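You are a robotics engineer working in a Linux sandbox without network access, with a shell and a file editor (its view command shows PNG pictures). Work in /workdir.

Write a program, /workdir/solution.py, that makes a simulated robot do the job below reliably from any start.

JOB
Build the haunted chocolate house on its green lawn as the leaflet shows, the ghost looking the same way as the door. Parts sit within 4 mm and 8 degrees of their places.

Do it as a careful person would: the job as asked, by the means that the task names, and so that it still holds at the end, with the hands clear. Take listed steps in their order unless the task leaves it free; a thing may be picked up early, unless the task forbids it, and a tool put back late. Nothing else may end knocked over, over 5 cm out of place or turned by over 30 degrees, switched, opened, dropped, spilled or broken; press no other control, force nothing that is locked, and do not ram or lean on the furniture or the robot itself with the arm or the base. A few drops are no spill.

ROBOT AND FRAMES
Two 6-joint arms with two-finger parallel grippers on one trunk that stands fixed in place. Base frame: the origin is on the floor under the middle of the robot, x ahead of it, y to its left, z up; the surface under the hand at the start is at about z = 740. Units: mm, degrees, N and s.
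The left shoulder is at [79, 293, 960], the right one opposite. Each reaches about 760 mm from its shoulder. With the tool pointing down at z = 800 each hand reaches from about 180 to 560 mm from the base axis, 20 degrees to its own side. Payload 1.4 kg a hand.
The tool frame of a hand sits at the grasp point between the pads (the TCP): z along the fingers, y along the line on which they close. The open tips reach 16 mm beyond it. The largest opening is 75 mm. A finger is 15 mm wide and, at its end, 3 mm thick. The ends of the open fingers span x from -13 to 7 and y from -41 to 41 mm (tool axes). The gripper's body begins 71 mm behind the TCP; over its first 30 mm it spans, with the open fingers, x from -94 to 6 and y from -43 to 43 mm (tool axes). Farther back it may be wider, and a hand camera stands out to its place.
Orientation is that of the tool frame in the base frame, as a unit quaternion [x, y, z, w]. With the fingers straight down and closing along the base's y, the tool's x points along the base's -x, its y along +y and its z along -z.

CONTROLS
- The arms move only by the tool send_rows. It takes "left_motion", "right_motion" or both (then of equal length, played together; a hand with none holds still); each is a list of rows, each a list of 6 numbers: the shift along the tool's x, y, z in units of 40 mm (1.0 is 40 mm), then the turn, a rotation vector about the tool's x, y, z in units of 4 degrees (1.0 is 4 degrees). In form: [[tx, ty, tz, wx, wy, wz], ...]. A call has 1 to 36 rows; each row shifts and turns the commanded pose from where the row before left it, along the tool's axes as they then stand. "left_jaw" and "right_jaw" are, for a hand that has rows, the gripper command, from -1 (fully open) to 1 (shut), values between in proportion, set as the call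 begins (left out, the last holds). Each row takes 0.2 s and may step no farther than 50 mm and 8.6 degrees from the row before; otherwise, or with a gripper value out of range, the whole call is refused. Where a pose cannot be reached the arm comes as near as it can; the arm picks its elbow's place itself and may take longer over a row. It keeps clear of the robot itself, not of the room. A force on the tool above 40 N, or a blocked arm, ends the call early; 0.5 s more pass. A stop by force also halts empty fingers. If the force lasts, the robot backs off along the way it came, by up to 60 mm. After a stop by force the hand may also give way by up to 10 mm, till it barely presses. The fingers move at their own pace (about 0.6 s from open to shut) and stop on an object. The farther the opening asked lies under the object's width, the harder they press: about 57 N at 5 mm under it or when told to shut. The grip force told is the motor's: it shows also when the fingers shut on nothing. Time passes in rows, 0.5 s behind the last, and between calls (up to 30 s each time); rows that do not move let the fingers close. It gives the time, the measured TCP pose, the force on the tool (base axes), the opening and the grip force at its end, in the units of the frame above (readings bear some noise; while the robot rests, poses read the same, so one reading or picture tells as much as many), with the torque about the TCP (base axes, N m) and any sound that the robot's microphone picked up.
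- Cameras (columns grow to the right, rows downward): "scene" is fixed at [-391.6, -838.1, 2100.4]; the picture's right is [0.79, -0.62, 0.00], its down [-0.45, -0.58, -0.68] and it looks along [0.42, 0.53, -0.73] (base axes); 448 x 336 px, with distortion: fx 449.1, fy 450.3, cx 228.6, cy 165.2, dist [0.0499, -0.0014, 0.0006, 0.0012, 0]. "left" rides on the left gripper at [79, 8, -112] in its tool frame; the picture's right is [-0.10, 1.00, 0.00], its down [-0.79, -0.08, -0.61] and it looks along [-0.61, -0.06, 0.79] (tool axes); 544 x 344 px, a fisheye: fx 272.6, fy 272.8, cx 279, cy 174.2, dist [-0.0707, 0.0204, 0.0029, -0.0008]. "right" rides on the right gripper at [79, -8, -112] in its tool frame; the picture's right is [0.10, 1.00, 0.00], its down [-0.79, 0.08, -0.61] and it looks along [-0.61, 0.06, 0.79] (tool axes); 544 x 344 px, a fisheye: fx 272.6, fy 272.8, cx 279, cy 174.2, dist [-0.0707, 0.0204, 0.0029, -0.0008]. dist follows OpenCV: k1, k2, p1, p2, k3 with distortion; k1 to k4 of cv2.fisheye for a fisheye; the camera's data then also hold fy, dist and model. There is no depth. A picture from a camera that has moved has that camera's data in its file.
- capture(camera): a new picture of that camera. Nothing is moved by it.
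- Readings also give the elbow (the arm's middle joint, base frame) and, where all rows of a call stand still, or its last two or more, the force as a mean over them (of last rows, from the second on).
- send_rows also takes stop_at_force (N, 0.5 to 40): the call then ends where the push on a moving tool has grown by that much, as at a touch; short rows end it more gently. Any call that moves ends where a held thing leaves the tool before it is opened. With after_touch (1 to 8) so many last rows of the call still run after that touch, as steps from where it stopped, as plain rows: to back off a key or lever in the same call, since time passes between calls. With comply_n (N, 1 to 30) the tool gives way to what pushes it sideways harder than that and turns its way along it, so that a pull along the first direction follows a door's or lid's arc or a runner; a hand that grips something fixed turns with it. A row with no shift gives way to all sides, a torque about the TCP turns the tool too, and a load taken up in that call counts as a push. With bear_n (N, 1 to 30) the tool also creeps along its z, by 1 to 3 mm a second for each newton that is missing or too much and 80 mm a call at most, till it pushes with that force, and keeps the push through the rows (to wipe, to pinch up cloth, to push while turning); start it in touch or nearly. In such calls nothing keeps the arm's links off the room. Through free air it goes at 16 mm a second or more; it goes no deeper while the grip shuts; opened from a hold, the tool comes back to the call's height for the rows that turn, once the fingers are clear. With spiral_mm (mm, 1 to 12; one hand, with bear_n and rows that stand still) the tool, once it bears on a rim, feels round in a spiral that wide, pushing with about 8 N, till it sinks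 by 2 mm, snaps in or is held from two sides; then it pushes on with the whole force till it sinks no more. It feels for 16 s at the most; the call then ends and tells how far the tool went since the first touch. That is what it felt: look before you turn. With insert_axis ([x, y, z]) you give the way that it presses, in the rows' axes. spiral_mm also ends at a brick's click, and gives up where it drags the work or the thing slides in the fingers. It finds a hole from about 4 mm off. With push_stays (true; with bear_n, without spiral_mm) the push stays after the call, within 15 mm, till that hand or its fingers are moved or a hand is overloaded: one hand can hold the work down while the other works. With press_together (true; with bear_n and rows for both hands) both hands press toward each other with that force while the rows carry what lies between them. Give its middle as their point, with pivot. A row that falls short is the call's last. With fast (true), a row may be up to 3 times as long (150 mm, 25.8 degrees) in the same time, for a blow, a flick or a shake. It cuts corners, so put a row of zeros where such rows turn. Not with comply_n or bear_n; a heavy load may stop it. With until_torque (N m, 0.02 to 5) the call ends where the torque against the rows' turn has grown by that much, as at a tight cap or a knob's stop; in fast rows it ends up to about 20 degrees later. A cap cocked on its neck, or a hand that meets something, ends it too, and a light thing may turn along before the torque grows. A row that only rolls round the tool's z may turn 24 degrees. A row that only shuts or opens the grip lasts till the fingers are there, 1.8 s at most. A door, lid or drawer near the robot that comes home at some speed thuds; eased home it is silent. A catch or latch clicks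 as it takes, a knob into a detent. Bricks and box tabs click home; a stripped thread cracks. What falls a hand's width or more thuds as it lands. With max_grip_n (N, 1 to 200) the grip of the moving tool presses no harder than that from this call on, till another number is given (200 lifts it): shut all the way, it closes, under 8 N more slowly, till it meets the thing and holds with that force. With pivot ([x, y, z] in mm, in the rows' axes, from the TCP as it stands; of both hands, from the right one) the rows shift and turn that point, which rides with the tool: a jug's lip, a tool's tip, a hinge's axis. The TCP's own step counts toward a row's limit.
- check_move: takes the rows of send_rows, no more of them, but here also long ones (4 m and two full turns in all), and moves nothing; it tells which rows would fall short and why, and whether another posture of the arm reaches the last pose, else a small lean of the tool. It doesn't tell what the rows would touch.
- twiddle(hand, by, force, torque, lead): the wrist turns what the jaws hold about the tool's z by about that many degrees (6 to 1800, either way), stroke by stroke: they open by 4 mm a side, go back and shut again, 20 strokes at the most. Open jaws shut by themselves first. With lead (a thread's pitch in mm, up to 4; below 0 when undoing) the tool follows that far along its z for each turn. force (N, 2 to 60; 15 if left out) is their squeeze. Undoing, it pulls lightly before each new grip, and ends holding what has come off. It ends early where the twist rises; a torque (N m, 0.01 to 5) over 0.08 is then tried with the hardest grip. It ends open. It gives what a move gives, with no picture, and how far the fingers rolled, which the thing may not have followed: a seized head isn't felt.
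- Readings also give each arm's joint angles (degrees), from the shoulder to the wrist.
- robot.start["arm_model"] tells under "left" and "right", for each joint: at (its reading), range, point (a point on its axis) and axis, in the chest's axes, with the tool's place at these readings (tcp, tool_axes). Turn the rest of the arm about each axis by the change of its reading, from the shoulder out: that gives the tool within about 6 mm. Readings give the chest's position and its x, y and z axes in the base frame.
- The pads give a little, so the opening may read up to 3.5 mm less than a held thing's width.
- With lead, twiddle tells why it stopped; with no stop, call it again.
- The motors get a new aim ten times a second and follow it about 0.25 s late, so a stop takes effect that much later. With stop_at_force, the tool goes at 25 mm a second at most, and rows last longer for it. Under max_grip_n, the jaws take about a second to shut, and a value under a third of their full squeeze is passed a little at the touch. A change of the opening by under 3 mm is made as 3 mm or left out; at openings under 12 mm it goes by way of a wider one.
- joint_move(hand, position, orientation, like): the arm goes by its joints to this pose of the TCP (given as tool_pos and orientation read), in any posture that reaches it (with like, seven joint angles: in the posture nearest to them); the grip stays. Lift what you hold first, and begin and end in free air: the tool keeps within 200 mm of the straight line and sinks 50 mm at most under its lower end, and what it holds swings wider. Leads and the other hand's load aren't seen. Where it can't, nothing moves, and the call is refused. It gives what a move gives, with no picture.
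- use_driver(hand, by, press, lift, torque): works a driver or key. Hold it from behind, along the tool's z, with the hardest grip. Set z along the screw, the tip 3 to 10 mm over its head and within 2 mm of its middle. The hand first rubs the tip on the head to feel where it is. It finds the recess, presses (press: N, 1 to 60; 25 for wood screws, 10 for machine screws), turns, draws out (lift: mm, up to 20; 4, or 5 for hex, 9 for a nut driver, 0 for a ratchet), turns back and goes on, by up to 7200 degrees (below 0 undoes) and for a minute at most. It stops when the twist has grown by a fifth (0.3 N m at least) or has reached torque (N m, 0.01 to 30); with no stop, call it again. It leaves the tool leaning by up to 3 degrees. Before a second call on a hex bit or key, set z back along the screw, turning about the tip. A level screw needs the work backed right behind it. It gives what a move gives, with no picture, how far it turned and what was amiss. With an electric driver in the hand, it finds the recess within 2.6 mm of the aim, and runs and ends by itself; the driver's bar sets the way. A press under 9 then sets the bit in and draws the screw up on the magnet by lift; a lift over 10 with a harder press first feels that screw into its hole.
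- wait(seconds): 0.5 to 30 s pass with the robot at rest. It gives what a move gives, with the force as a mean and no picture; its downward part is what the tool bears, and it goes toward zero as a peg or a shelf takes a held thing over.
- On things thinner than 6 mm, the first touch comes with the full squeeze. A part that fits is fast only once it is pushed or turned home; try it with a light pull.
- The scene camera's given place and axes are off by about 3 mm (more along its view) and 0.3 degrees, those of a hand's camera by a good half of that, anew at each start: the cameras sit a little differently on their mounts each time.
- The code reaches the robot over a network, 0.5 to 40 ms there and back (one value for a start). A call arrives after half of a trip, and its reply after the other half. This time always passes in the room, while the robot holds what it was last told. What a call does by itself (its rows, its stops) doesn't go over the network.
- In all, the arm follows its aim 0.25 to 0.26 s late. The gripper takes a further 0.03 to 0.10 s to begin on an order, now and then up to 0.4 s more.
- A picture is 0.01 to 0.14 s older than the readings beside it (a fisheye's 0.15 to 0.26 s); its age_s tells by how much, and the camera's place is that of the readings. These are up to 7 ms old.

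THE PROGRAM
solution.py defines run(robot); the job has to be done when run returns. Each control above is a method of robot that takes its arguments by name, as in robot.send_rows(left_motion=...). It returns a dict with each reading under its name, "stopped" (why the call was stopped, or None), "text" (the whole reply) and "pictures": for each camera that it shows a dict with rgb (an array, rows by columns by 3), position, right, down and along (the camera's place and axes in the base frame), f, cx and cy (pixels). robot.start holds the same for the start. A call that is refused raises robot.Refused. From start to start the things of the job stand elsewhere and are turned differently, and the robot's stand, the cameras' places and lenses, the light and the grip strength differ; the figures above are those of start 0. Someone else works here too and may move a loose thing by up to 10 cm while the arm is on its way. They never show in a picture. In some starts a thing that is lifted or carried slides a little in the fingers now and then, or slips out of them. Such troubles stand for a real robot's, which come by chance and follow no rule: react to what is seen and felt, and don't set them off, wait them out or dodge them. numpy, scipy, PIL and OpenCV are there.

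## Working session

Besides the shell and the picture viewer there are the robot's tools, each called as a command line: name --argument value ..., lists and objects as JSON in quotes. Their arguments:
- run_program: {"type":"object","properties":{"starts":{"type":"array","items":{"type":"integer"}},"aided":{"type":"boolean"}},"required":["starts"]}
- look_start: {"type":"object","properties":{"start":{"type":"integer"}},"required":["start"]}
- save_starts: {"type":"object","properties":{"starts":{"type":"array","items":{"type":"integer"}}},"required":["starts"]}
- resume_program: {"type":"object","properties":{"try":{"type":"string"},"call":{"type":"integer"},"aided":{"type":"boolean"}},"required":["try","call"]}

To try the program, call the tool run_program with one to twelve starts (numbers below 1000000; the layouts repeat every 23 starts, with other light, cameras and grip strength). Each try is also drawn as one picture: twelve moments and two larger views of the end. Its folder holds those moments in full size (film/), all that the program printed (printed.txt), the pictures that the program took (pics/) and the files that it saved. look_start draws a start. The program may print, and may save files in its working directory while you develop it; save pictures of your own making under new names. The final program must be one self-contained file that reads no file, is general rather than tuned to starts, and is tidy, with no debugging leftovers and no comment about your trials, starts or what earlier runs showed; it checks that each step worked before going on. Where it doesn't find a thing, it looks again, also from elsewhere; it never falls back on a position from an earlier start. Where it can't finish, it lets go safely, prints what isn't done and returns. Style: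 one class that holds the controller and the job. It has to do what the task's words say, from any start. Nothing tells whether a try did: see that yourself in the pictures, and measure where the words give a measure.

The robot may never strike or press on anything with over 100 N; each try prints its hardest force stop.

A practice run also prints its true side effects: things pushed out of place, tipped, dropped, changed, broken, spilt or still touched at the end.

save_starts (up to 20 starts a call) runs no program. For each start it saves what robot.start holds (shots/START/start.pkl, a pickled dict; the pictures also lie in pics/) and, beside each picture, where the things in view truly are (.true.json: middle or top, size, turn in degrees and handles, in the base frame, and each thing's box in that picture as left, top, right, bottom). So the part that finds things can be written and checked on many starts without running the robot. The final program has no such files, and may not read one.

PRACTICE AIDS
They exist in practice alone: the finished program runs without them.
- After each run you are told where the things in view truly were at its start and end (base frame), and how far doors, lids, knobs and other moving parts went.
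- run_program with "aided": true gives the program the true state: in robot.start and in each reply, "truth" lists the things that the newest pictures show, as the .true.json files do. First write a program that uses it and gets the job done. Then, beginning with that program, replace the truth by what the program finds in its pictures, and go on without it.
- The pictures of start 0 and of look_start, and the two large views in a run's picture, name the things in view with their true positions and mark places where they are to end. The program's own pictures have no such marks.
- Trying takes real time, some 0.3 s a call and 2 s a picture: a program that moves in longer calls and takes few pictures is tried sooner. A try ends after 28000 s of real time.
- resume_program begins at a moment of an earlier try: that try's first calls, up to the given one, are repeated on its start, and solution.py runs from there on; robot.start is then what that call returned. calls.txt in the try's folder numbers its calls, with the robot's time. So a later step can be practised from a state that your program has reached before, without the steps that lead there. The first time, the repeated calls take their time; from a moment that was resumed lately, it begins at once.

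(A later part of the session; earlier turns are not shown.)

```bash
cd /workdir && wc -l src/* && cat src/p3*
```

```text
   232 src/dev.py
   496 src/p1.py
   741 src/p2.py
   571 src/p3.py
   658 src/p4.py
  2698 total

    def look(self, arm, trusting=False):
        """Takes a picture at rest and follows every thing that it should show.

        A trusting look refines what another has just made sure of.
        """
        if not self.resting:
            self.take_readings(self.robot.wait(seconds=0.5))
            self.resting = True
        view = self.make_view(arm, self.robot.capture(camera=arm.hand)['pictures'][arm.hand])
        if self.roof.parent is self.lawn:
            self.loosen(self.roof, spread(*CREEP))
        for thing in self.things:
            if thing is not self.leaflet and self.known(thing) and (thing.parent is None or self.in_hand(thing)):
                self.try_fit(view, thing, 0.45) if trusting else self.track(view, thing)
        for part in self.family(self.lawn)[1:] if self.known(self.lawn) and not self.lawn.missed else ():
            if part.shown >= 25 and part.support < 0.35:
                self.track(view, part)
            elif part.shown >= 20 and part.support >= 0.6:
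                part.missed = False
        return view

    def holder(self):
        return next((arm for arm in self.arms.values() if arm.held), None)

    def upright(self, thing):
        return self.place(thing)[2, 2] > 0.98

    def in_hand(self, thing):
        return any(thing is arm.held for arm in self.arms.values())

    def track(self, view, thing):
        """Fits a thing where it was, by colours or by edges alone, or where it has slid if that is clearly better.

        How a thing sits between the fingers is left open only to a good view from the other hand.
        """
        if self.in_hand(thing) and thing is not view.arm.held and len(self.outline(view, [thing]).owner) >= 20:
            self.loosen(thing, self.slack(thing) * thing.doubt)
            thing.doubt = 0.03
        before, family, support, enough, seen = self.remember(), self.family(thing), None, 0.0, ()
        for by_colour, slid, sunk in (True, False, 0), (False, False, 0), *((True, True, z) for z in (0, 12, 24)):
            if sunk and (support >= 0.6 or not self.in_hand(thing)):
                break
            self.restore(before)
            if slid:
                enough = max(0.8 if sunk or thing is view.arm.held else 0.6, support + 0.12)
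                thing.pose = thing.pose @ shift(*-sunk * self.place(thing)[2, :3])
                self.loosen(thing, self.slack(thing))
                self.loosen(view.arm.tool, spread(*JOLT) * (thing is self.lawn and bool(self.holder())))
            share = self.fit(view, family, by_colour)
            if share >= enough and not (sunk and share * thing.shown < np.prod(seen[0])):
                support, enough, best = share, share + 0.05, self.remember()
                seen = [(member.support, member.shown) for member in family]
            if support >= 0.85 or not any(shown for _, shown in seen):
                break
        self.restore(best if support >= 0.45 else before)
        for member, values in zip(family, seen):
            member.support, member.shown = values
        if thing is self.lawn and thing.shown > 60:
            thing.missed = thing.support < 0.45
        elif support >= 0.45 or thing is not self.lawn and sum(member.shown for member in family) > 25:
            thing.missed = support < 0.45
        for member in family:
            if member.kind == 'ghost' and member.support >= 0.45 and support >= 0.45:
                self.read_face(view, member)

    def slack(self, thing):
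        """How a thing may have slid or leaned: on the table, between the fingers or in its place."""
        if thing.parent is None:
            axes = np.kron(np.eye(2), thing.pose[:3, :3].T)
            sizes = (0, 0, 0, 4 * (thing.kind not in ROUND)) if self.upright(thing) else (1.5, 3, 3, 4)
            return axes @ spread(6, 6, *sizes) @ axes.T
        if self.in_hand(thing):
            axes, grasp = adjoint(np.linalg.inv(thing.pose)), self.holder().grasp
            askew = 0.3 * self.askew(grasp)
            tilt = askew + 2 * grasp.pinch
            return axes @ spread(1.5, askew, 1.5, tilt, 4, tilt) @ axes.T + spread(0, 0, 4, 0, 0, 0)
        return spread(2, 5, 2, 2, 3, 2) if thing.kind == 'roof' else spread(1, 1, 3, 3, 3, 0.3)

    @staticmethod
    def askew(grasp):
        """How far a thing may sit askew between the pads, from 0 to 1; a plate lies flat on them."""
        return 0.3 if grasp.width < 10 and not grasp.pinch else 1.0

    # ------------------------------------------------------------ planning

    def joints_for(self, arm, tools):
        """The joint readings at which the tool truly has these poses."""
        nominal = np.linalg.inv(arm.base.pose) @ tools @ np.linalg.inv(arm.flange.pose @ arm.tool.pose)
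        return arm_joints(arm.hand, nominal) - arm.offsets

    def tool_at(self, arm, joints):
        return arm.base.pose @ arm_frames(arm.hand, joints + arm.offsets)[-1] @ arm.flange.pose @ arm.tool.pose

    def obstacles(self, *without):
        """All that stands about, as models with their poses."""
        left_out = {member.number for thing in (*without, *(arm.held for arm in self.arms.values())) if thing
                    for member in self.family(thing)}
        found = [(LEAFLET_SPACE if thing is self.leaflet else thing.shape, self.place(thing))
                 for thing in self.things if self.known(thing) and thing.number not in left_out]
        if self.leaflet.pose is None:
            found.append((UNSEEN_LEAFLET, np.eye(4)))
        if self.lawn.pose is None or self.block.pose is None:
            found.append((UNSEEN_SPACE, shift(z=50 * (self.lawn.pose is None and len(self.family(self.lawn)) > 3))))
        return found + [(ROBOT_TRUNK, np.eye(4)), (BACK_CORNERS, shift(self.edge))]

    def table_room(self, thing, poses, shares=(1,)):
        """The room about a thing's foot at these poses on the table, to what else stands there and to its edge."""
        (near, far), (right, left) = WORK_AREA
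        heights = TABLE + 3, TABLE + 16
        grid = np.stack(np.meshgrid(np.arange(near, far, 4.0), np.arange(right, left, 4.0), heights), -1)
        room = distances(self.obstacles(thing) + [(DROP, shift(self.edge - 9))], grid).min(-1)
        points = apply(poses, np.vstack([rim(thing.shape) * share for share in shares]))
        return sample(np.pad(room, 1, constant_values=-FAR), (points[..., :2] - (near, right)) / 4 + 1).min(-1)

    def bulk(self, thing, pose):
        """A thing at a pose as obstacles to the fingers; they may reach into a tray's holes."""
        return [(member.shape, pose @ between(self.place(thing), self.place(member)))
                for member in self.family(thing) if member.kind not in TRAYS]

    @staticmethod
    def load(arm):
        """Points on what a hand holds, in the tool frame."""
        return apply(arm.held.pose, SKINS[arm.held.kind]) if arm.held else NO_LOAD

    def clearance(self, arm, joints, gap, obstacles, load=NO_LOAD):
        """The room left about the arm and its load in each of these postures."""
        frames = arm.base.pose @ np.array(arm_frames(arm.hand, joints + arm.offsets))
        elbow, bend, wrist = frames[2:5, :, :3, 3]
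        links = np.stack([(elbow + bend) / 2, (elbow + 3 * bend) / 4, bend, wrist, wrist + 40 * frames[4, :, :3, 0]], 1)
        room = np.minimum(distances(obstacles, links), links[..., 2] - TABLE).min(1) - 42
        return np.minimum(room, hand_room(self.tool_at(arm, joints), gap, obstacles, load))

    def way_out(self, arm, tool, gap, obstacles, load=NO_LOAD, upright=False):
        """The best straight way from a pose into free air, as its cost and its shift; None if there is none."""
        up, back = np.array([0, 0, 1.0]), -tool[:3, 2]
        aside = np.vstack([0.2 * AROUND[::3], 0.6 * AROUND])
        headings = unit(np.vstack([up, back, up + back, up + aside] if not upright else [up]))
        poses = np.tile(tool, (len(headings), len(WAY_STEPS), 1, 1))
        poses[..., :3, 3] += headings[:, None] * WAY_STEPS[:, None]
        joints = self.joints_for(arm, poses)
        margins = np.minimum.accumulate(joint_room(joints), axis=1)
        reached = margins > 1
        if not reached.any():
            return None
        clear = np.full(reached.shape, -FAR)
        clear[reached] = self.clearance(arm, joints[reached], gap, obstacles, load)
        ways = []
        for heading, room, margin, postures in zip(headings, clear, margins, joints):
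            safe = np.minimum.accumulate(room) > min(room[0], 3) - 0.4
            for k in np.flatnonzero(safe & (room >= FREE_AIR) & (WAY_STEPS >= 35)):
                cost = (6 / (room[1:k + 1].clip(0, 12) + 1)).sum() / 5 + 1 - heading[2] + abs(WAY_STEPS[k] - 65) / 150
                ways.append((cost + 5 / margin[k] - 5 / margin[0], heading * WAY_STEPS[k], postures[k]))
        for cost, way, posture in sorted(ways, key=lambda way: way[0])[:25]:
            if self.in_free_air(arm, posture, gap, obstacles, load):
                return cost, way
        return None

    def in_free_air(self, arm, posture, gap, obstacles, load):
        """Whether the shoulder can lift the hand clear of everything from here."""
        lifted = posture - np.outer([0, 2, 4, 7, 10, 14, 19], [0, 1, 0, 0, 0, 0])
        return self.clearance(arm, lifted, gap, obstacles, load).min() >= FREE_AIR - 2

    def opening(self, arm, thing, pose, grasp):
        """The opening that leaves the fingers most room about a thing at this pose, and that room."""
        joints, others = self.joints_for(arm, pose @ grasp.pose)[None], self.obstacles(thing)
        own = self.bulk(thing, pose)
        gaps = np.unique(np.minimum(grasp.width + np.minimum([24, 16, 10, 6], grasp.spare), OPEN))
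        rooms = [min(self.clearance(arm, joints, gap, others)[0] - 1.5, self.clearance(arm, joints, gap, own)[0] + 0.5,
                     (gap - grasp.width) / 2) + gap / 100 for gap in gaps]
        if self.clearance(arm, joints, grasp.width, others)[0] < 2.5:
            return gaps[-1], 0.0
        return gaps[np.argmax(rooms)], max(rooms)

    def dip_room(self, arm, thing, pose, grasp):
        """For either end of a part's foot, the room left to the hand and its joints as that end dips into the hole."""
        ends, lean = foot_ends(thing.kind, grasp.pose)
        dips = np.array([shift(z=z) @ pose @ ends @ shift(x) @ turn(Y, lean) for x, z in ((-2, 13), (2, 6))])
        tools = (dips @ np.linalg.inv(ends) @ grasp.pose).reshape(4, 4, 4)
        joints, others = self.joints_for(arm, tools), self.obstacles(thing)
        room = np.minimum(hand_room(tools, grasp.width, [entry for entry in others if entry[0] is not self.lawn.shape]),
                          self.clearance(arm, joints, grasp.width, others) + 5)
        return np.minimum(room, 2 * joint_room(joints) + 3).reshape(2, 2).min(0)

    def berth(self, arm, thing, pose, grasp, placing):
        """How a hand comes to a thing at this pose and leaves, empty and loaded; None if it can't."""
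        tool = pose @ grasp.pose
        joint_margin = joint_room(self.joints_for(arm, tool))
        if not joint_margin > 2:
            return None
        gap, room = self.opening(arm, thing, pose, grasp)
        if room < 1.5:
            return None
        inserting = placing and thing.kind in FOOT and pose[2, 3] > TABLE + 3
        dipping = self.dip_room(arm, thing, pose, grasp).max() if inserting else FAR
        if dipping < 2.5:
            return None
        others, dragged = self.obstacles(thing), thing.kind in TRAYS
        empty = self.way_out(arm, tool, gap, others + self.bulk(thing, pose), upright=dragged)
        loaded = empty if dragged else empty and self.way_out(arm, shift(z=RISE) @ tool, grasp.width, others,
                                                              apply(np.linalg.inv(grasp.pose), SKINS[thing.kind]))
        if not loaded:
            return None
        sight = np.linspace((tool @ arm.mount)[:3, 3], tool[:3, 3] - [0, 0, 0 if dragged else 15], 40)[:-4]
        hidden = distances(others, sight).min() < 0
        eaves = hand_room(tool, gap, [entry for entry in others if entry[0] is MODELS['roof']], floor=False)
        crowding = 20 / np.clip(min(eaves, dipping), 2, 14)
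        return Record(gap=gap, empty=empty[1], loaded=loaded[1],
                      cost=3 / room + 8 / joint_margin + empty[0] + loaded[0] + 2 * hidden + crowding)

    def plan(self, thing, path, goals, margin=3.0):
        """The best hand and grasp to take a thing along a path and on to one of the goals; None if there is none."""
        grasps, poses, options = thing.grasps, self.grasp_poses(thing), []
        for arm in self.arms.values():
            tools = np.array([*path, *goals])[:, None] @ poses
            rooms = np.minimum(*(joint_room(self.joints_for(arm, shift(z=z) @ tools)) for z in (0, 2 * RISE)))
            first, last = rooms[:len(path)].min(0), rooms[len(path):]
            for goal, k in zip(*np.nonzero(np.minimum(first, last) > margin)):
                cost = grasps[k].cost + grasps[k].failures + 0.3 * arm.parked + 12 * thing.halts / first[k]
                options.append((cost + 8 / first[k] + 8 / last[goal, k], cost, arm.hand, k, goal))
        berths, plans, tried = {}, [], set()
        for _, cost, hand, k, goal in sorted(options):
            arm, ends = self.arms[hand], []
            if len(plans) >= 14 or len(berths) > 400 or plans and len(berths) > 160:
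                break
            if (hand, k) in tried:
                continue
            for end, placing in ((goals[goal], True), (path[0], False)):
                key = hand, placing, np.round(end @ poses[k], 1).tobytes()
                if key not in berths:
                    berths[key] = self.berth(arm, thing, end, grasps[k], placing)
                if not berths[key]:
                    break
                ends.append(berths[key])
            else:
                tried.add((hand, k))
                postures = self.joints_for(arm, path @ poses[k])
                if self.clearance(arm, postures, grasps[k].width, self.obstacles(thing))[1:].min(initial=FAR) > 6:
                    cost += ends[0].cost + ends[1].cost
                    plans.append(Record(arm=arm, thing=thing, grasp=grasps[k], gap=ends[1].gap, way=ends[1].empty,
                                        cost=cost))
        return min(plans, key=lambda plan: plan.cost, default=None)

    def pinches(self, thing):
        """The pinches that suit a part as it lies, each drawn back till the fingertips clear what is under it."""
        pose, pinches = self.place(thing), []
        trays = [(tray.shape, tray.pose) for tray in (self.lawn, self.block) if tray.pose is not None]
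        level = np.degrees(np.arctan2(-pose[2, 0], pose[2, 1]))
        rolls = turn(Z, level + np.arange(0, 180, 30) if thing.kind in ROUND else [0])
< truncated lines 257-327 >
...         met=bool(meeting)))
        return min(plans, key=lambda plan: plan.cost, default=None)

    def pusher(self, part, push, height):
        """The best plan to give a part this push with the shut fingertips at this height; None if there is none."""
        pose, others = self.place(part), self.obstacles(part)
        own, tools = self.bulk(part, pose), np.tile(PUSHERS, (20, 1, 1, 1))
        behind = -unit(push) * np.arange(12, 92, 4)[:, None, None]
        tools[..., :3, 3] += apply(pose, part.shape.middle) * [1, 1, 0] + behind
        tools[..., 2, 3] += height - apply(tools[0], HAND[:, :3])[..., 2].min(-1)
        starts = tools[(hand_room(tools, 0, own, floor=False) > 3).argmax(0), np.arange(len(PUSHERS))]
        paths = np.array([shift(*share * push) for share in np.linspace(0, 1, 6)])[:, None] @ starts
        rooms, options = hand_room(paths, 0, others).min(0), []
        for arm in self.arms.values():
            margins = joint_room(self.joints_for(arm, paths)).min(0)
            options += [(8 / margins[k] + 3 / rooms[k] + 2 * starts[k, 2, 2], arm.hand, k)
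                        for k in np.flatnonzero((margins > 2) & (rooms > 2))]
        for _, hand, k in sorted(options)[:10]:
            arm = self.arms[hand]
            way = self.way_out(arm, paths[0, k], 0, others + own)
            if way and self.clearance(arm, self.joints_for(arm, paths[:, k]), 0, others).min() > 2:
                if self.way_out(arm, paths[-1, k], 0, others + self.bulk(part, shift(*push) @ pose)):
                    return Record(arm=arm, thing=part, start=starts[k], push=push, way=way[1])
        return None

    def freeing(self, part):
        """The best plan to push a fallen part to where it lies more freely and within reach; None if there is none."""
        points = apply(self.place(part), SKINS[part.kind])
        rooms = distances(self.obstacles(part) + [(DROP, shift(self.edge))], points + PUSHES[:, :, None]).min(-1)
        gains = rooms.clip(max=30) - length((points.mean(0) + PUSHES - (400, 0, 0)) * (1, 0.5, 0)).clip(150) / 5
        gains += np.random.default_rng(part.attempts).uniform(0, 4, (len(PUSHES), 1)) - length(PUSHES) / 30
        passable = np.minimum.accumulate(rooms, 1) > min(rooms[0, 0], 2) - 2.5
        gains[~passable | (length(PUSHES) < 20)] = -np.inf
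        heights = [TABLE + z for z in (3, 9, 19, 21) if points[:, 2].min() + 2 < TABLE + z < points[:, 2].max() - 3]
        plans = (self.pusher(part, PUSHES[k, gains[k].argmax()], height)
                 for k in np.argsort(-gains.max(1)) if gains[k].max() > -np.inf for height in heights)
        return next(filter(None, plans), None)

    @staticmethod
    def grasp_poses(thing):
        return np.array([grasp.pose for grasp in thing.grasps])

    def strain(self, thing, poses, costs=0.0, obstacles=()):
        """A rough cost of holding a thing at these poses, by pose, arm and grasp; like grasps count as one."""
        grasps = self.grasp_poses(thing)
        useful = np.isfinite(costs + np.zeros(len(grasps)))
        strain = np.full((len(poses), 2, len(grasps)), HOPELESS)
        tools = np.array(poses)[:, None] @ grasps[useful]
        free = (distances(obstacles, apply(tools, HAND_BACK[:, :3])) - HAND_BACK[:, 3]).min(-1) > 12 if obstacles else 1
        for k, arm in enumerate(self.arms.values()):
            strain[:, k, useful] = 14 / (free * joint_room(self.joints_for(arm, tools)) - 5).clip(14 / HOPELESS)
        headings = 1 if thing.kind in ('door gable', 'ghost') else len(GRASPS[thing.kind][0][1])
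        return (strain + costs).reshape(len(poses), -1, headings, len(LEANS)).min(2).reshape(len(poses), -1)

    def grasp_costs(self, thing, pose):
        """What each grasp costs, with the room that it leaves to the hand among the parts on the lawn."""
        built = self.bulk(self.lawn, self.lawn.pose) + [(self.lawn.shape, self.lawn.pose)]
        rooms = [hand_room(pose @ grasp.pose, grasp.width + 8, built) if grasp.cost < 5 else 0
                 for grasp in thing.grasps]
        return np.array([grasp.cost + 8 / (min(room, 12) - 2) if room > 3 else np.inf
                         for grasp, room in zip(thing.grasps, rooms)])

    def effort(self, lawns, blocks):
        """How hard the steps left would be for each pose of the lawn, and of the block while the gables are taken."""
        memory, total = self.remember(), np.zeros((len(lawns), len(blocks)))
        for thing in self.parts_left():
            seat = self.seats(thing)[0]
            goal, racked = self.place(thing.base) @ seat, thing.parent is self.block
            placing = self.strain(thing, lawns @ between(self.lawn.pose, goal), self.grasp_costs(thing, goal),
                                  self.obstacles(thing, self.lawn) if thing.kind == 'tombstone' else ())
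            if self.known(thing):
                starts = blocks @ thing.pose if racked and 'gable' in thing.kind else [self.place(thing)]
                taking = self.strain(thing, starts)
                placing = placing[:, None] + taking.clip(max=HOPELESS if racked else HANDING_ON)
                total += placing.min(-1).clip(max=HOPELESS)
            thing.parent, thing.pose = thing.base, seat
        self.restore(memory)
        return total

    def drag_path(self, tray, cost_at, staying=-DRAG_COST):
        """The poses along which to drag a tray to where the given cost and the way cost least; one pose if it stays."""
        poses = turn(Z, MOVES[..., 2]) @ shift(*-tray.pose[:3, 3]) @ tray.pose
        poses[..., :3, 3] = tray.pose[:3, 3] + MOVES * [1, 1, 0]
        here = tuple(np.argwhere(~MOVES.any(-1))[0])
        room = self.table_room(tray, poses.reshape(-1, 4, 4)).reshape(poses.shape[:3])
        free = room > min(9, room[here] - 1)
        carried = self.bulk(tray, tray.pose)
        extras = [0 if grasp.cost < 1.7 and hand_room(tray.pose @ grasp.pose, grasp.width + 5, carried) > 4 else np.inf
                  for grasp in tray.grasps]
        free[free] = self.strain(tray, poses[free], extras).min(1) < 8
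        free[here] = True
        regions, _ = ndimage.label(free, np.ones((3, 3, 3)))
        ends = (regions == regions[here]) & (SPARSE_MOVES | (tray is self.block))
        costs, crowding = np.full(room.shape, np.inf), 1 / room.clip(3, 30) - 1 / 30
        costs[ends] = cost_at(poses[ends]) + 20 * crowding[ends]
        costs += np.random.default_rng(tray.attempts).uniform(0, min(tray.attempts, DRAG_COST), costs.shape)
        costs[here] += staying
        ahead = costs
        for _ in range(40):
            onward = ndimage.grey_erosion(ahead, structure=-MOVE_COST, mode='constant', cval=np.inf) + 3 * crowding
            ahead = np.where(free, np.minimum(costs, onward), np.inf)
        path, ahead = [here], np.pad(ahead, 1, constant_values=np.inf)
        while costs[path[-1]] > ahead[tuple(np.add(path[-1], 1))]:
            onward = ahead[tuple(slice(k, k + 3) for k in path[-1])] + np.where(MOVE_COST > 0, MOVE_COST, np.inf)
            path.append(tuple(np.add(path[-1], np.unravel_index(onward.argmin(), onward.shape)) - 1))
        return poses[tuple(np.transpose(path))]

    def other_arm(self, arm):
        """The other arm, with what it holds, as obstacles."""
        other = self.arms[OTHER[arm.hand]]
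        held = [(other.held.shape, self.place(other.held))] if other.held else []
        return grown(self.body(other, other.joints) + held, ARMS_APART)

    def route(self, arm, start, goal, more=()):
        """Postures from one in free air to another, over an arch as high as the things between them need.

        Returns the room that it has to spare with them.
        """
        obstacles, load = [*self.obstacles(), *self.other_arm(arm), *more], self.load(arm)
        best, lift = (-np.inf, None), np.eye(6)[1]
        for first, second, steepness in ARCHES:
            corners = [start, *[start - first * lift] * steepness, *[goal - second * lift] * steepness, goal]
            path = BPoly(np.array(corners)[:, None], [0, 1])(np.linspace(0, 1, 41))
            if joint_room(path[1:-1]).min() >= min(0, *joint_room(path[[0, -1]])):
                room = self.clearance(arm, path, arm.gap, obstacles, load)
                spots = self.tool_at(arm, path)[:, :3, 3]
                needed = np.minimum(*(min(room[end], FREE_AIR) - 3 + 0.12 * length(spots - spots[end])
                                      for end in (0, -1)))
                best = max(best, ((room - needed.clip(max=25)).min(), path), key=lambda entry: entry[0])
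                if best[0] >= 0:
                    break
        return best

    # ------------------------------------------------------------ moving

    def play(self, arm, postures, gap=None, pressing=False, **options):
        """Sends one row for each posture, and takes the readings. Returns how far the tool trails, in its own axes."""
        if joint_room(np.array(postures)).min() < min(-7, joint_room(self.posture(arm)) - 1):
            raise RuntimeError('a pose is out of reach')
        poses = [arm.command, *arm_frames(arm.hand, np.array(postures))[-1]]
        rows = [(as_step(between(*pair)) / ROW).tolist() for pair in zip(poses, poses[1:])]
        self.resting = arm.parked = False
        if gap is not None:
            options[arm.hand + '_jaw'] = float(np.clip(1 - 2 * gap / OPEN, -1, 1))
        for first in range(0, len(rows), 36):
            self.take_readings(self.robot.send_rows(**{arm.hand + '_motion': rows[first:first + 36]}, **options))
            arm.command, tool = poses[min(first + 36, len(rows))], self.read_tool(arm.hand)
            stopped = self.reply['stopped'] or 'out of reach' in self.reply['text']
            if stopped:
                arm.command = tool
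            self.check_hold(arm)
            if stopped:
                raise RuntimeError('the arm was stopped')
            lag = as_step(between(arm.command, tool))
            if length(lag[:3]) > (50 if pressing else 16):
                raise RuntimeError('the arm is held back')
        if not pressing:
            arm.command = arm.command @ as_pose(0.3 * lag.clip(-JOLT, JOLT))
        return lag

    def posture(self, arm):
        return arm_joints(arm.hand, arm.command)

    @staticmethod
    def paced(arm, path, speed=1.0):
        """Postures a row apart along a path, gentle at both ends. At speed 1 a row is 40 mm or 8 degrees."""
        poses = arm_frames(arm.hand, path)[-1]
        steps = np.array([as_step(between(*pair)) for pair in zip(poses, poses[1:])])
        sizes = length(steps[:, :3]) / 40, length(steps[:, 3:]) / 8, np.abs(np.diff(path, axis=0)).max(1) / 9
        run = np.r_[0, np.cumsum(np.max(sizes, 0) + 1e-6)]
        for count in itertools.count(1):
            pace = np.minimum(np.minimum(np.arange(count), np.arange(count)[::-1]) + 1, 3) / 3
            if pace.sum() * speed >= run[-1]:
                return list(np.transpose([np.interp(np.cumsum(pace) / pace.sum() * run[-1], run, column)
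                                          for column in path.T]))

    def straight(self, arm, start, end, speed):
        """Postures a row apart on the straight line between two poses of the tool."""
        step = as_step(between(start, end))
        poses = np.array([start @ as_pose(share * step) for share in np.linspace(0, 1, 12)])
        return self.paced(arm, self.joints_for(arm, poses), speed)

    def slide(self, arm, tool, speed=0.5, **options):
        postures = self.straight(arm, self.tool_at(arm, self.posture(arm)), tool, speed)
        return self.play(arm, postures + postures[-1:], **options)

    def lead(self, arm, aim, tolerance, spot=np.eye(4)):
        """Leads a spot on the held thing, or else the tool, by sight to where aim() wants it."""
        frame = arm.held or arm.tool
        for _ in range(5):
            goal = aim()
            miss = between(goal, self.place(frame) @ spot)[:3, 3]
            if (np.abs(miss) < tolerance).all():
                return
            if length(miss) < 6:
                arm.command = self.read_tool(arm.hand)
            self.slide(arm, goal @ between(self.place(frame) @ spot, self.place(arm.tool)), 0.4)
            self.look_holding(arm) if arm.held else self.look(arm)

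    def relax(self, arm):
        """Takes the command back to where the tool is, so that it presses on nothing."""
        lag = self.play(arm, self.paced(arm, np.array([self.posture(arm), arm.joints]), 0.4), pressing=True)
        if length(lag[:3]) > 10:
            arm.command = self.read_tool(arm.hand)

    def leave(self, arm):
        """Takes the hand, with what it holds, into free air."""
        load, start = self.load(arm), self.posture(arm)
        obstacles, tool = self.obstacles(), self.tool_at(arm, start)
        if self.in_free_air(arm, start, arm.gap, obstacles, load):
            return
        raised = shift(z=RISE * (self.clearance(arm, start[None], arm.gap, obstacles, load)[0] < 1)) @ tool
        way = self.way_out(arm, raised, arm.gap, obstacles, load)
        end = shift(*(way[1] if way else unit([0, 0, 1] - tool[:3, 2]) * 30)) @ raised
        if way or joint_room(self.joints_for(arm, np.array([raised, end]))).min() > 0:
            postures = self.straight(arm, tool, raised, 0.25) + self.straight(arm, raised, end, 0.5)
        else:
            postures = self.paced(arm, np.array([start, start - [0, 6, 0, 0, 0, 0]]), 0.4)
        if self.watcher and self.clearance(arm, np.array(postures), arm.gap, self.other_arm(arm), load).min() < 8:
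            self.park(self.watcher)
        self.play(arm, postures)

    def passage(self, arm, joints):
        """The best routes to a posture, by way of a stop if need be, and the room that they have to spare."""
        best = -np.inf, None
        for stops in ((), (READY,), (PARKED,)):
            postures = [self.posture(arm), *stops, joints]
            spares, paths = zip(*(self.route(arm, *ends) for ends in zip(postures, postures[1:])))
            best = max(best, (min(spares) - 3 * len(stops), paths), key=lambda entry: entry[0])
            if best[0] >= -3:
                break
        return best

    def travel(self, arm, joints, gap=None, alone=True):
        """Brings an arm to a posture in free air, as a rule with the other arm out of its way."""
        self.watcher, other = None, self.arms[OTHER[arm.hand]]
        if alone and not other.parked:
            self.leave(other)
            if self.passage(other, PARKED)[0] < -3:
                self.attempt(self.park, arm)
            self.park(other)
        self.leave(arm)
        spare, paths = self.passage(arm, joints)
        if spare < -9:
            raise RuntimeError('there is no clear way')
        postures = [posture for path in paths for posture in self.paced(arm, path)]
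        self.play(arm, postures + postures[-1:], gap)

    def park(self, arm):
        if not arm.parked:
            self.travel(arm, PARKED, alone=False)
            arm.parked = True
```

```bash
cd /workdir && cat a3.py && cat rpa.sh && cat rpc.py && diff -r src old/src_c20
```

```text
from syn import *
r,b=house('040_start102',(371,12,160),(346,340,-64),range(7),{9:(342,-373),10:(398,-160)})
b.edge=200;part=b.parts[7];part.parent=part.pose=None;arm=b.arms['left']
def look(n):
    h,r.pic=r.get(r.files[n]);tools={k:arm_frames(k,PARKED)[-1] for k in SIDE};tools[h]=b.camera_pose(r.pic)@np.linalg.inv(r.mount[h])
    rep=reply_of(tools);rep['left_finger_gap']=29;b.take_readings(rep);b.resting=True;return b.look(arm)
look(343)
t=between(b.place(b.lawn)@b.seats(part)[0],b.place(arm.tool))
g=max(part.grasps,key=lambda g:np.trace(g.pose[:3,:3].T@t[:3,:3]));arm.held,arm.grasp=part,g
b.reset(part,arm.tool,np.linalg.inv(g.pose)@shift(z=1.5),0);axes=adjoint(np.linalg.inv(part.pose));b.loosen(part,axes@spread(.6,.4,.6,.6,.7,.6)@axes.T)
of=Builder.fit;log=[]
def fit(self,view,family,by_colour=True):
    s=of(self,view,family,by_colour)
    if part in family: log.append('%.0f/%d z%.1f'%(100*s,part.shown,(g.pose@part.pose)[2,3]))
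    return s
Builder.fit=fit
for n in (343,347,351,355,359,363,367,371,376,380,384,388,393,397,401,405,409):
    b.loosen(b.lawn,spread(1,1,0,0,0,.5));b.loosen(part,b.slack(part)/400);log.clear();look(n)
    print(n,as_step(g.pose@part.pose).round(1),as_step(between(b.place(b.lawn)@b.seats(part)[0],b.place(part)))[:3].round(1),' '.join(log))
#!/bin/bash
# rpa.sh TAG : replay all kinds
cd /workdir; R=$(cd runs; ls -d ${RUNS:-028_* 027_*})
for k in ${KINDS:-side moon door tomb towe spir ghos pump}; do N=${N:-8} python3 rp.py $k $R | sed "s/^/$k /"; done > /tmp/rp_$1.txt 2>&1
# compare replays: rpc.py TAG TAG..
import sys,re,numpy as np
D=[]
for t in sys.argv[1:]:
    d={}
    for l in open(f'/tmp/rp_{t}.txt'):
        m=re.match(r'(\w+) start(\d+) (\d+) y \[(.*?)\] z \[(.*?)\]',l)
        if m: d[m.group(1,2,3)]=np.array([m.group(4).split(),m.group(5).split()],int)
    D.append(d)
keys=[k for k in D[0] if all(k in d for d in D) and min(abs(d[k]).max() for d in D)<15]
for kind in dict.fromkeys(k[0] for k in keys):
    print(kind,[(np.sqrt((np.hstack([d[k] for k in keys if k[0]==kind])**2).mean(1)).round(2).tolist(),sum(abs(d[k]).max()>2 for k in keys if k[0]==kind).item()) for d in D],sum(k[0]==kind for k in keys))
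for k in keys:
    m=[int(abs(d[k]).max()) for d in D]
    if max(m)>3: print(*k,m,end='; ')
diff -r src/p2.py old/src_c20/p2.py
11c11
< LEAFLET_AREA, LEAFLET_FOOT = ((620, 960), (-200, 480)), 650
---
> LEAFLET_AREA = (620, 960), (-200, 480)
523,527c523,524
<     def clues(self, view, sought):
<         """For every third pixel of a view: the odds of each colour, and the depth and colour of what is known there.
< 
<         A tombstone may look as pale as paper, and so may much else: the holes, the robot and the floor.
<         """
---
>     def clues(self, view):
>         """For every third pixel of a view: the odds of each colour, and the depth and colour of what is known there."""
530,531c527,529
<         rays, camera = to_rays(view.lens, pixels), self.place(view.arm.camera)
<         depth, colour, _ = (values.reshape(pixels.shape[:2]) for values in self.cast(view, rays.reshape(-1, 3)))
---
>         depth, colour, _ = (values.reshape(pixels.shape[:2])
>                             for values in self.cast(view, to_rays(view.lens, pixels.reshape(-1, 2))))
>         camera = np.linalg.inv(self.place(view.arm.camera)).astype(np.float32)
534,541c532,533
<         if sought.kind == 'tombstone':
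<             stone = odds[[COLOUR['grey'], COLOUR['paper']]].sum(0)
<             odds[COLOUR['grey']] = cv2.morphologyEx(stone, cv2.MORPH_CLOSE, np.ones((5, 5)))
<             ahead = camera[0, 3] + rays @ camera[0, :3] * (camera[2, 3] - TABLE) / (-rays @ camera[2, :3]).clip(0.01)
<             pale = np.isin(colour, [COLOUR[name] for name in ('hole', 'paper', 'black')])
<             colour[pale | (colour < 0) & ((ahead < self.edge + 5) | (ahead > LEAFLET_FOOT))] = COLOUR['grey']
<         return Record(camera=np.linalg.inv(camera).astype(np.float32), lens=view.lens, depth=depth, colour=colour,
<                       framed=self.framed(view, pixels), odds=odds[:, 1::3, 1::3])
---
>         return Record(camera=camera, lens=view.lens, depth=depth, colour=colour, framed=self.framed(view, pixels),
>                       odds=odds[:, 1::3, 1::3])
558c550
<         clues = [self.clues(view, thing) for view in views]
---
>         clues = [self.clues(view) for view in views]
657,658d648
<         rests = [(other.shape, self.place(other)) for other in self.things
<                  if self.known(other) and other is not self.leaflet]
661c651
<             """The poses, none of them sunk into the table, and their scores. Nothing hovers or stands on its tip."""
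---
>             """The poses, none of them sunk into the table, and their scores. Nothing stands on its tip."""
666,667c656
<             hovering = np.minimum(height, distances(rests, middles) - radius).clip(0)
<             steady = ((poses[:, 2, 2] > -0.9) | (thing.kind not in POINTED)) / (1 + (hovering / 15) ** 2)
---
>             steady = (poses[:, 2, 2] > -0.9) | (thing.kind not in POINTED)
680,681c669,670
<             lying = turn(Z, random.uniform(0, 360, 2000)) @ turn(X, random.choice([0, 90, 90, -90], 2000))
<             attitudes = np.vstack([lying, MEETINGS[:2000]])[:, :3, :3]
---
>             rests = turn(Z, random.uniform(0, 360, 2000)) @ turn(X, random.choice([0, 90, 90, -90], 2000))
>             attitudes = np.vstack([rests, MEETINGS[:2000]])[:, :3, :3]
696c685
<         clues, about = {id(view): self.clues(view, thing) for view in views}, adjoint(shift(*thing.shape.middle))
---
>         clues, about = {id(view): self.clues(view) for view in views}, adjoint(shift(*thing.shape.middle))
diff -r src/p4.py old/src_c20/p4.py
113c113
<         score, pose = self.lies_shown(part, [self.clues(view, part) for view in views])[0]
---
>         score, pose = self.lies_shown(part, [self.clues(view) for view in views])[0]
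```

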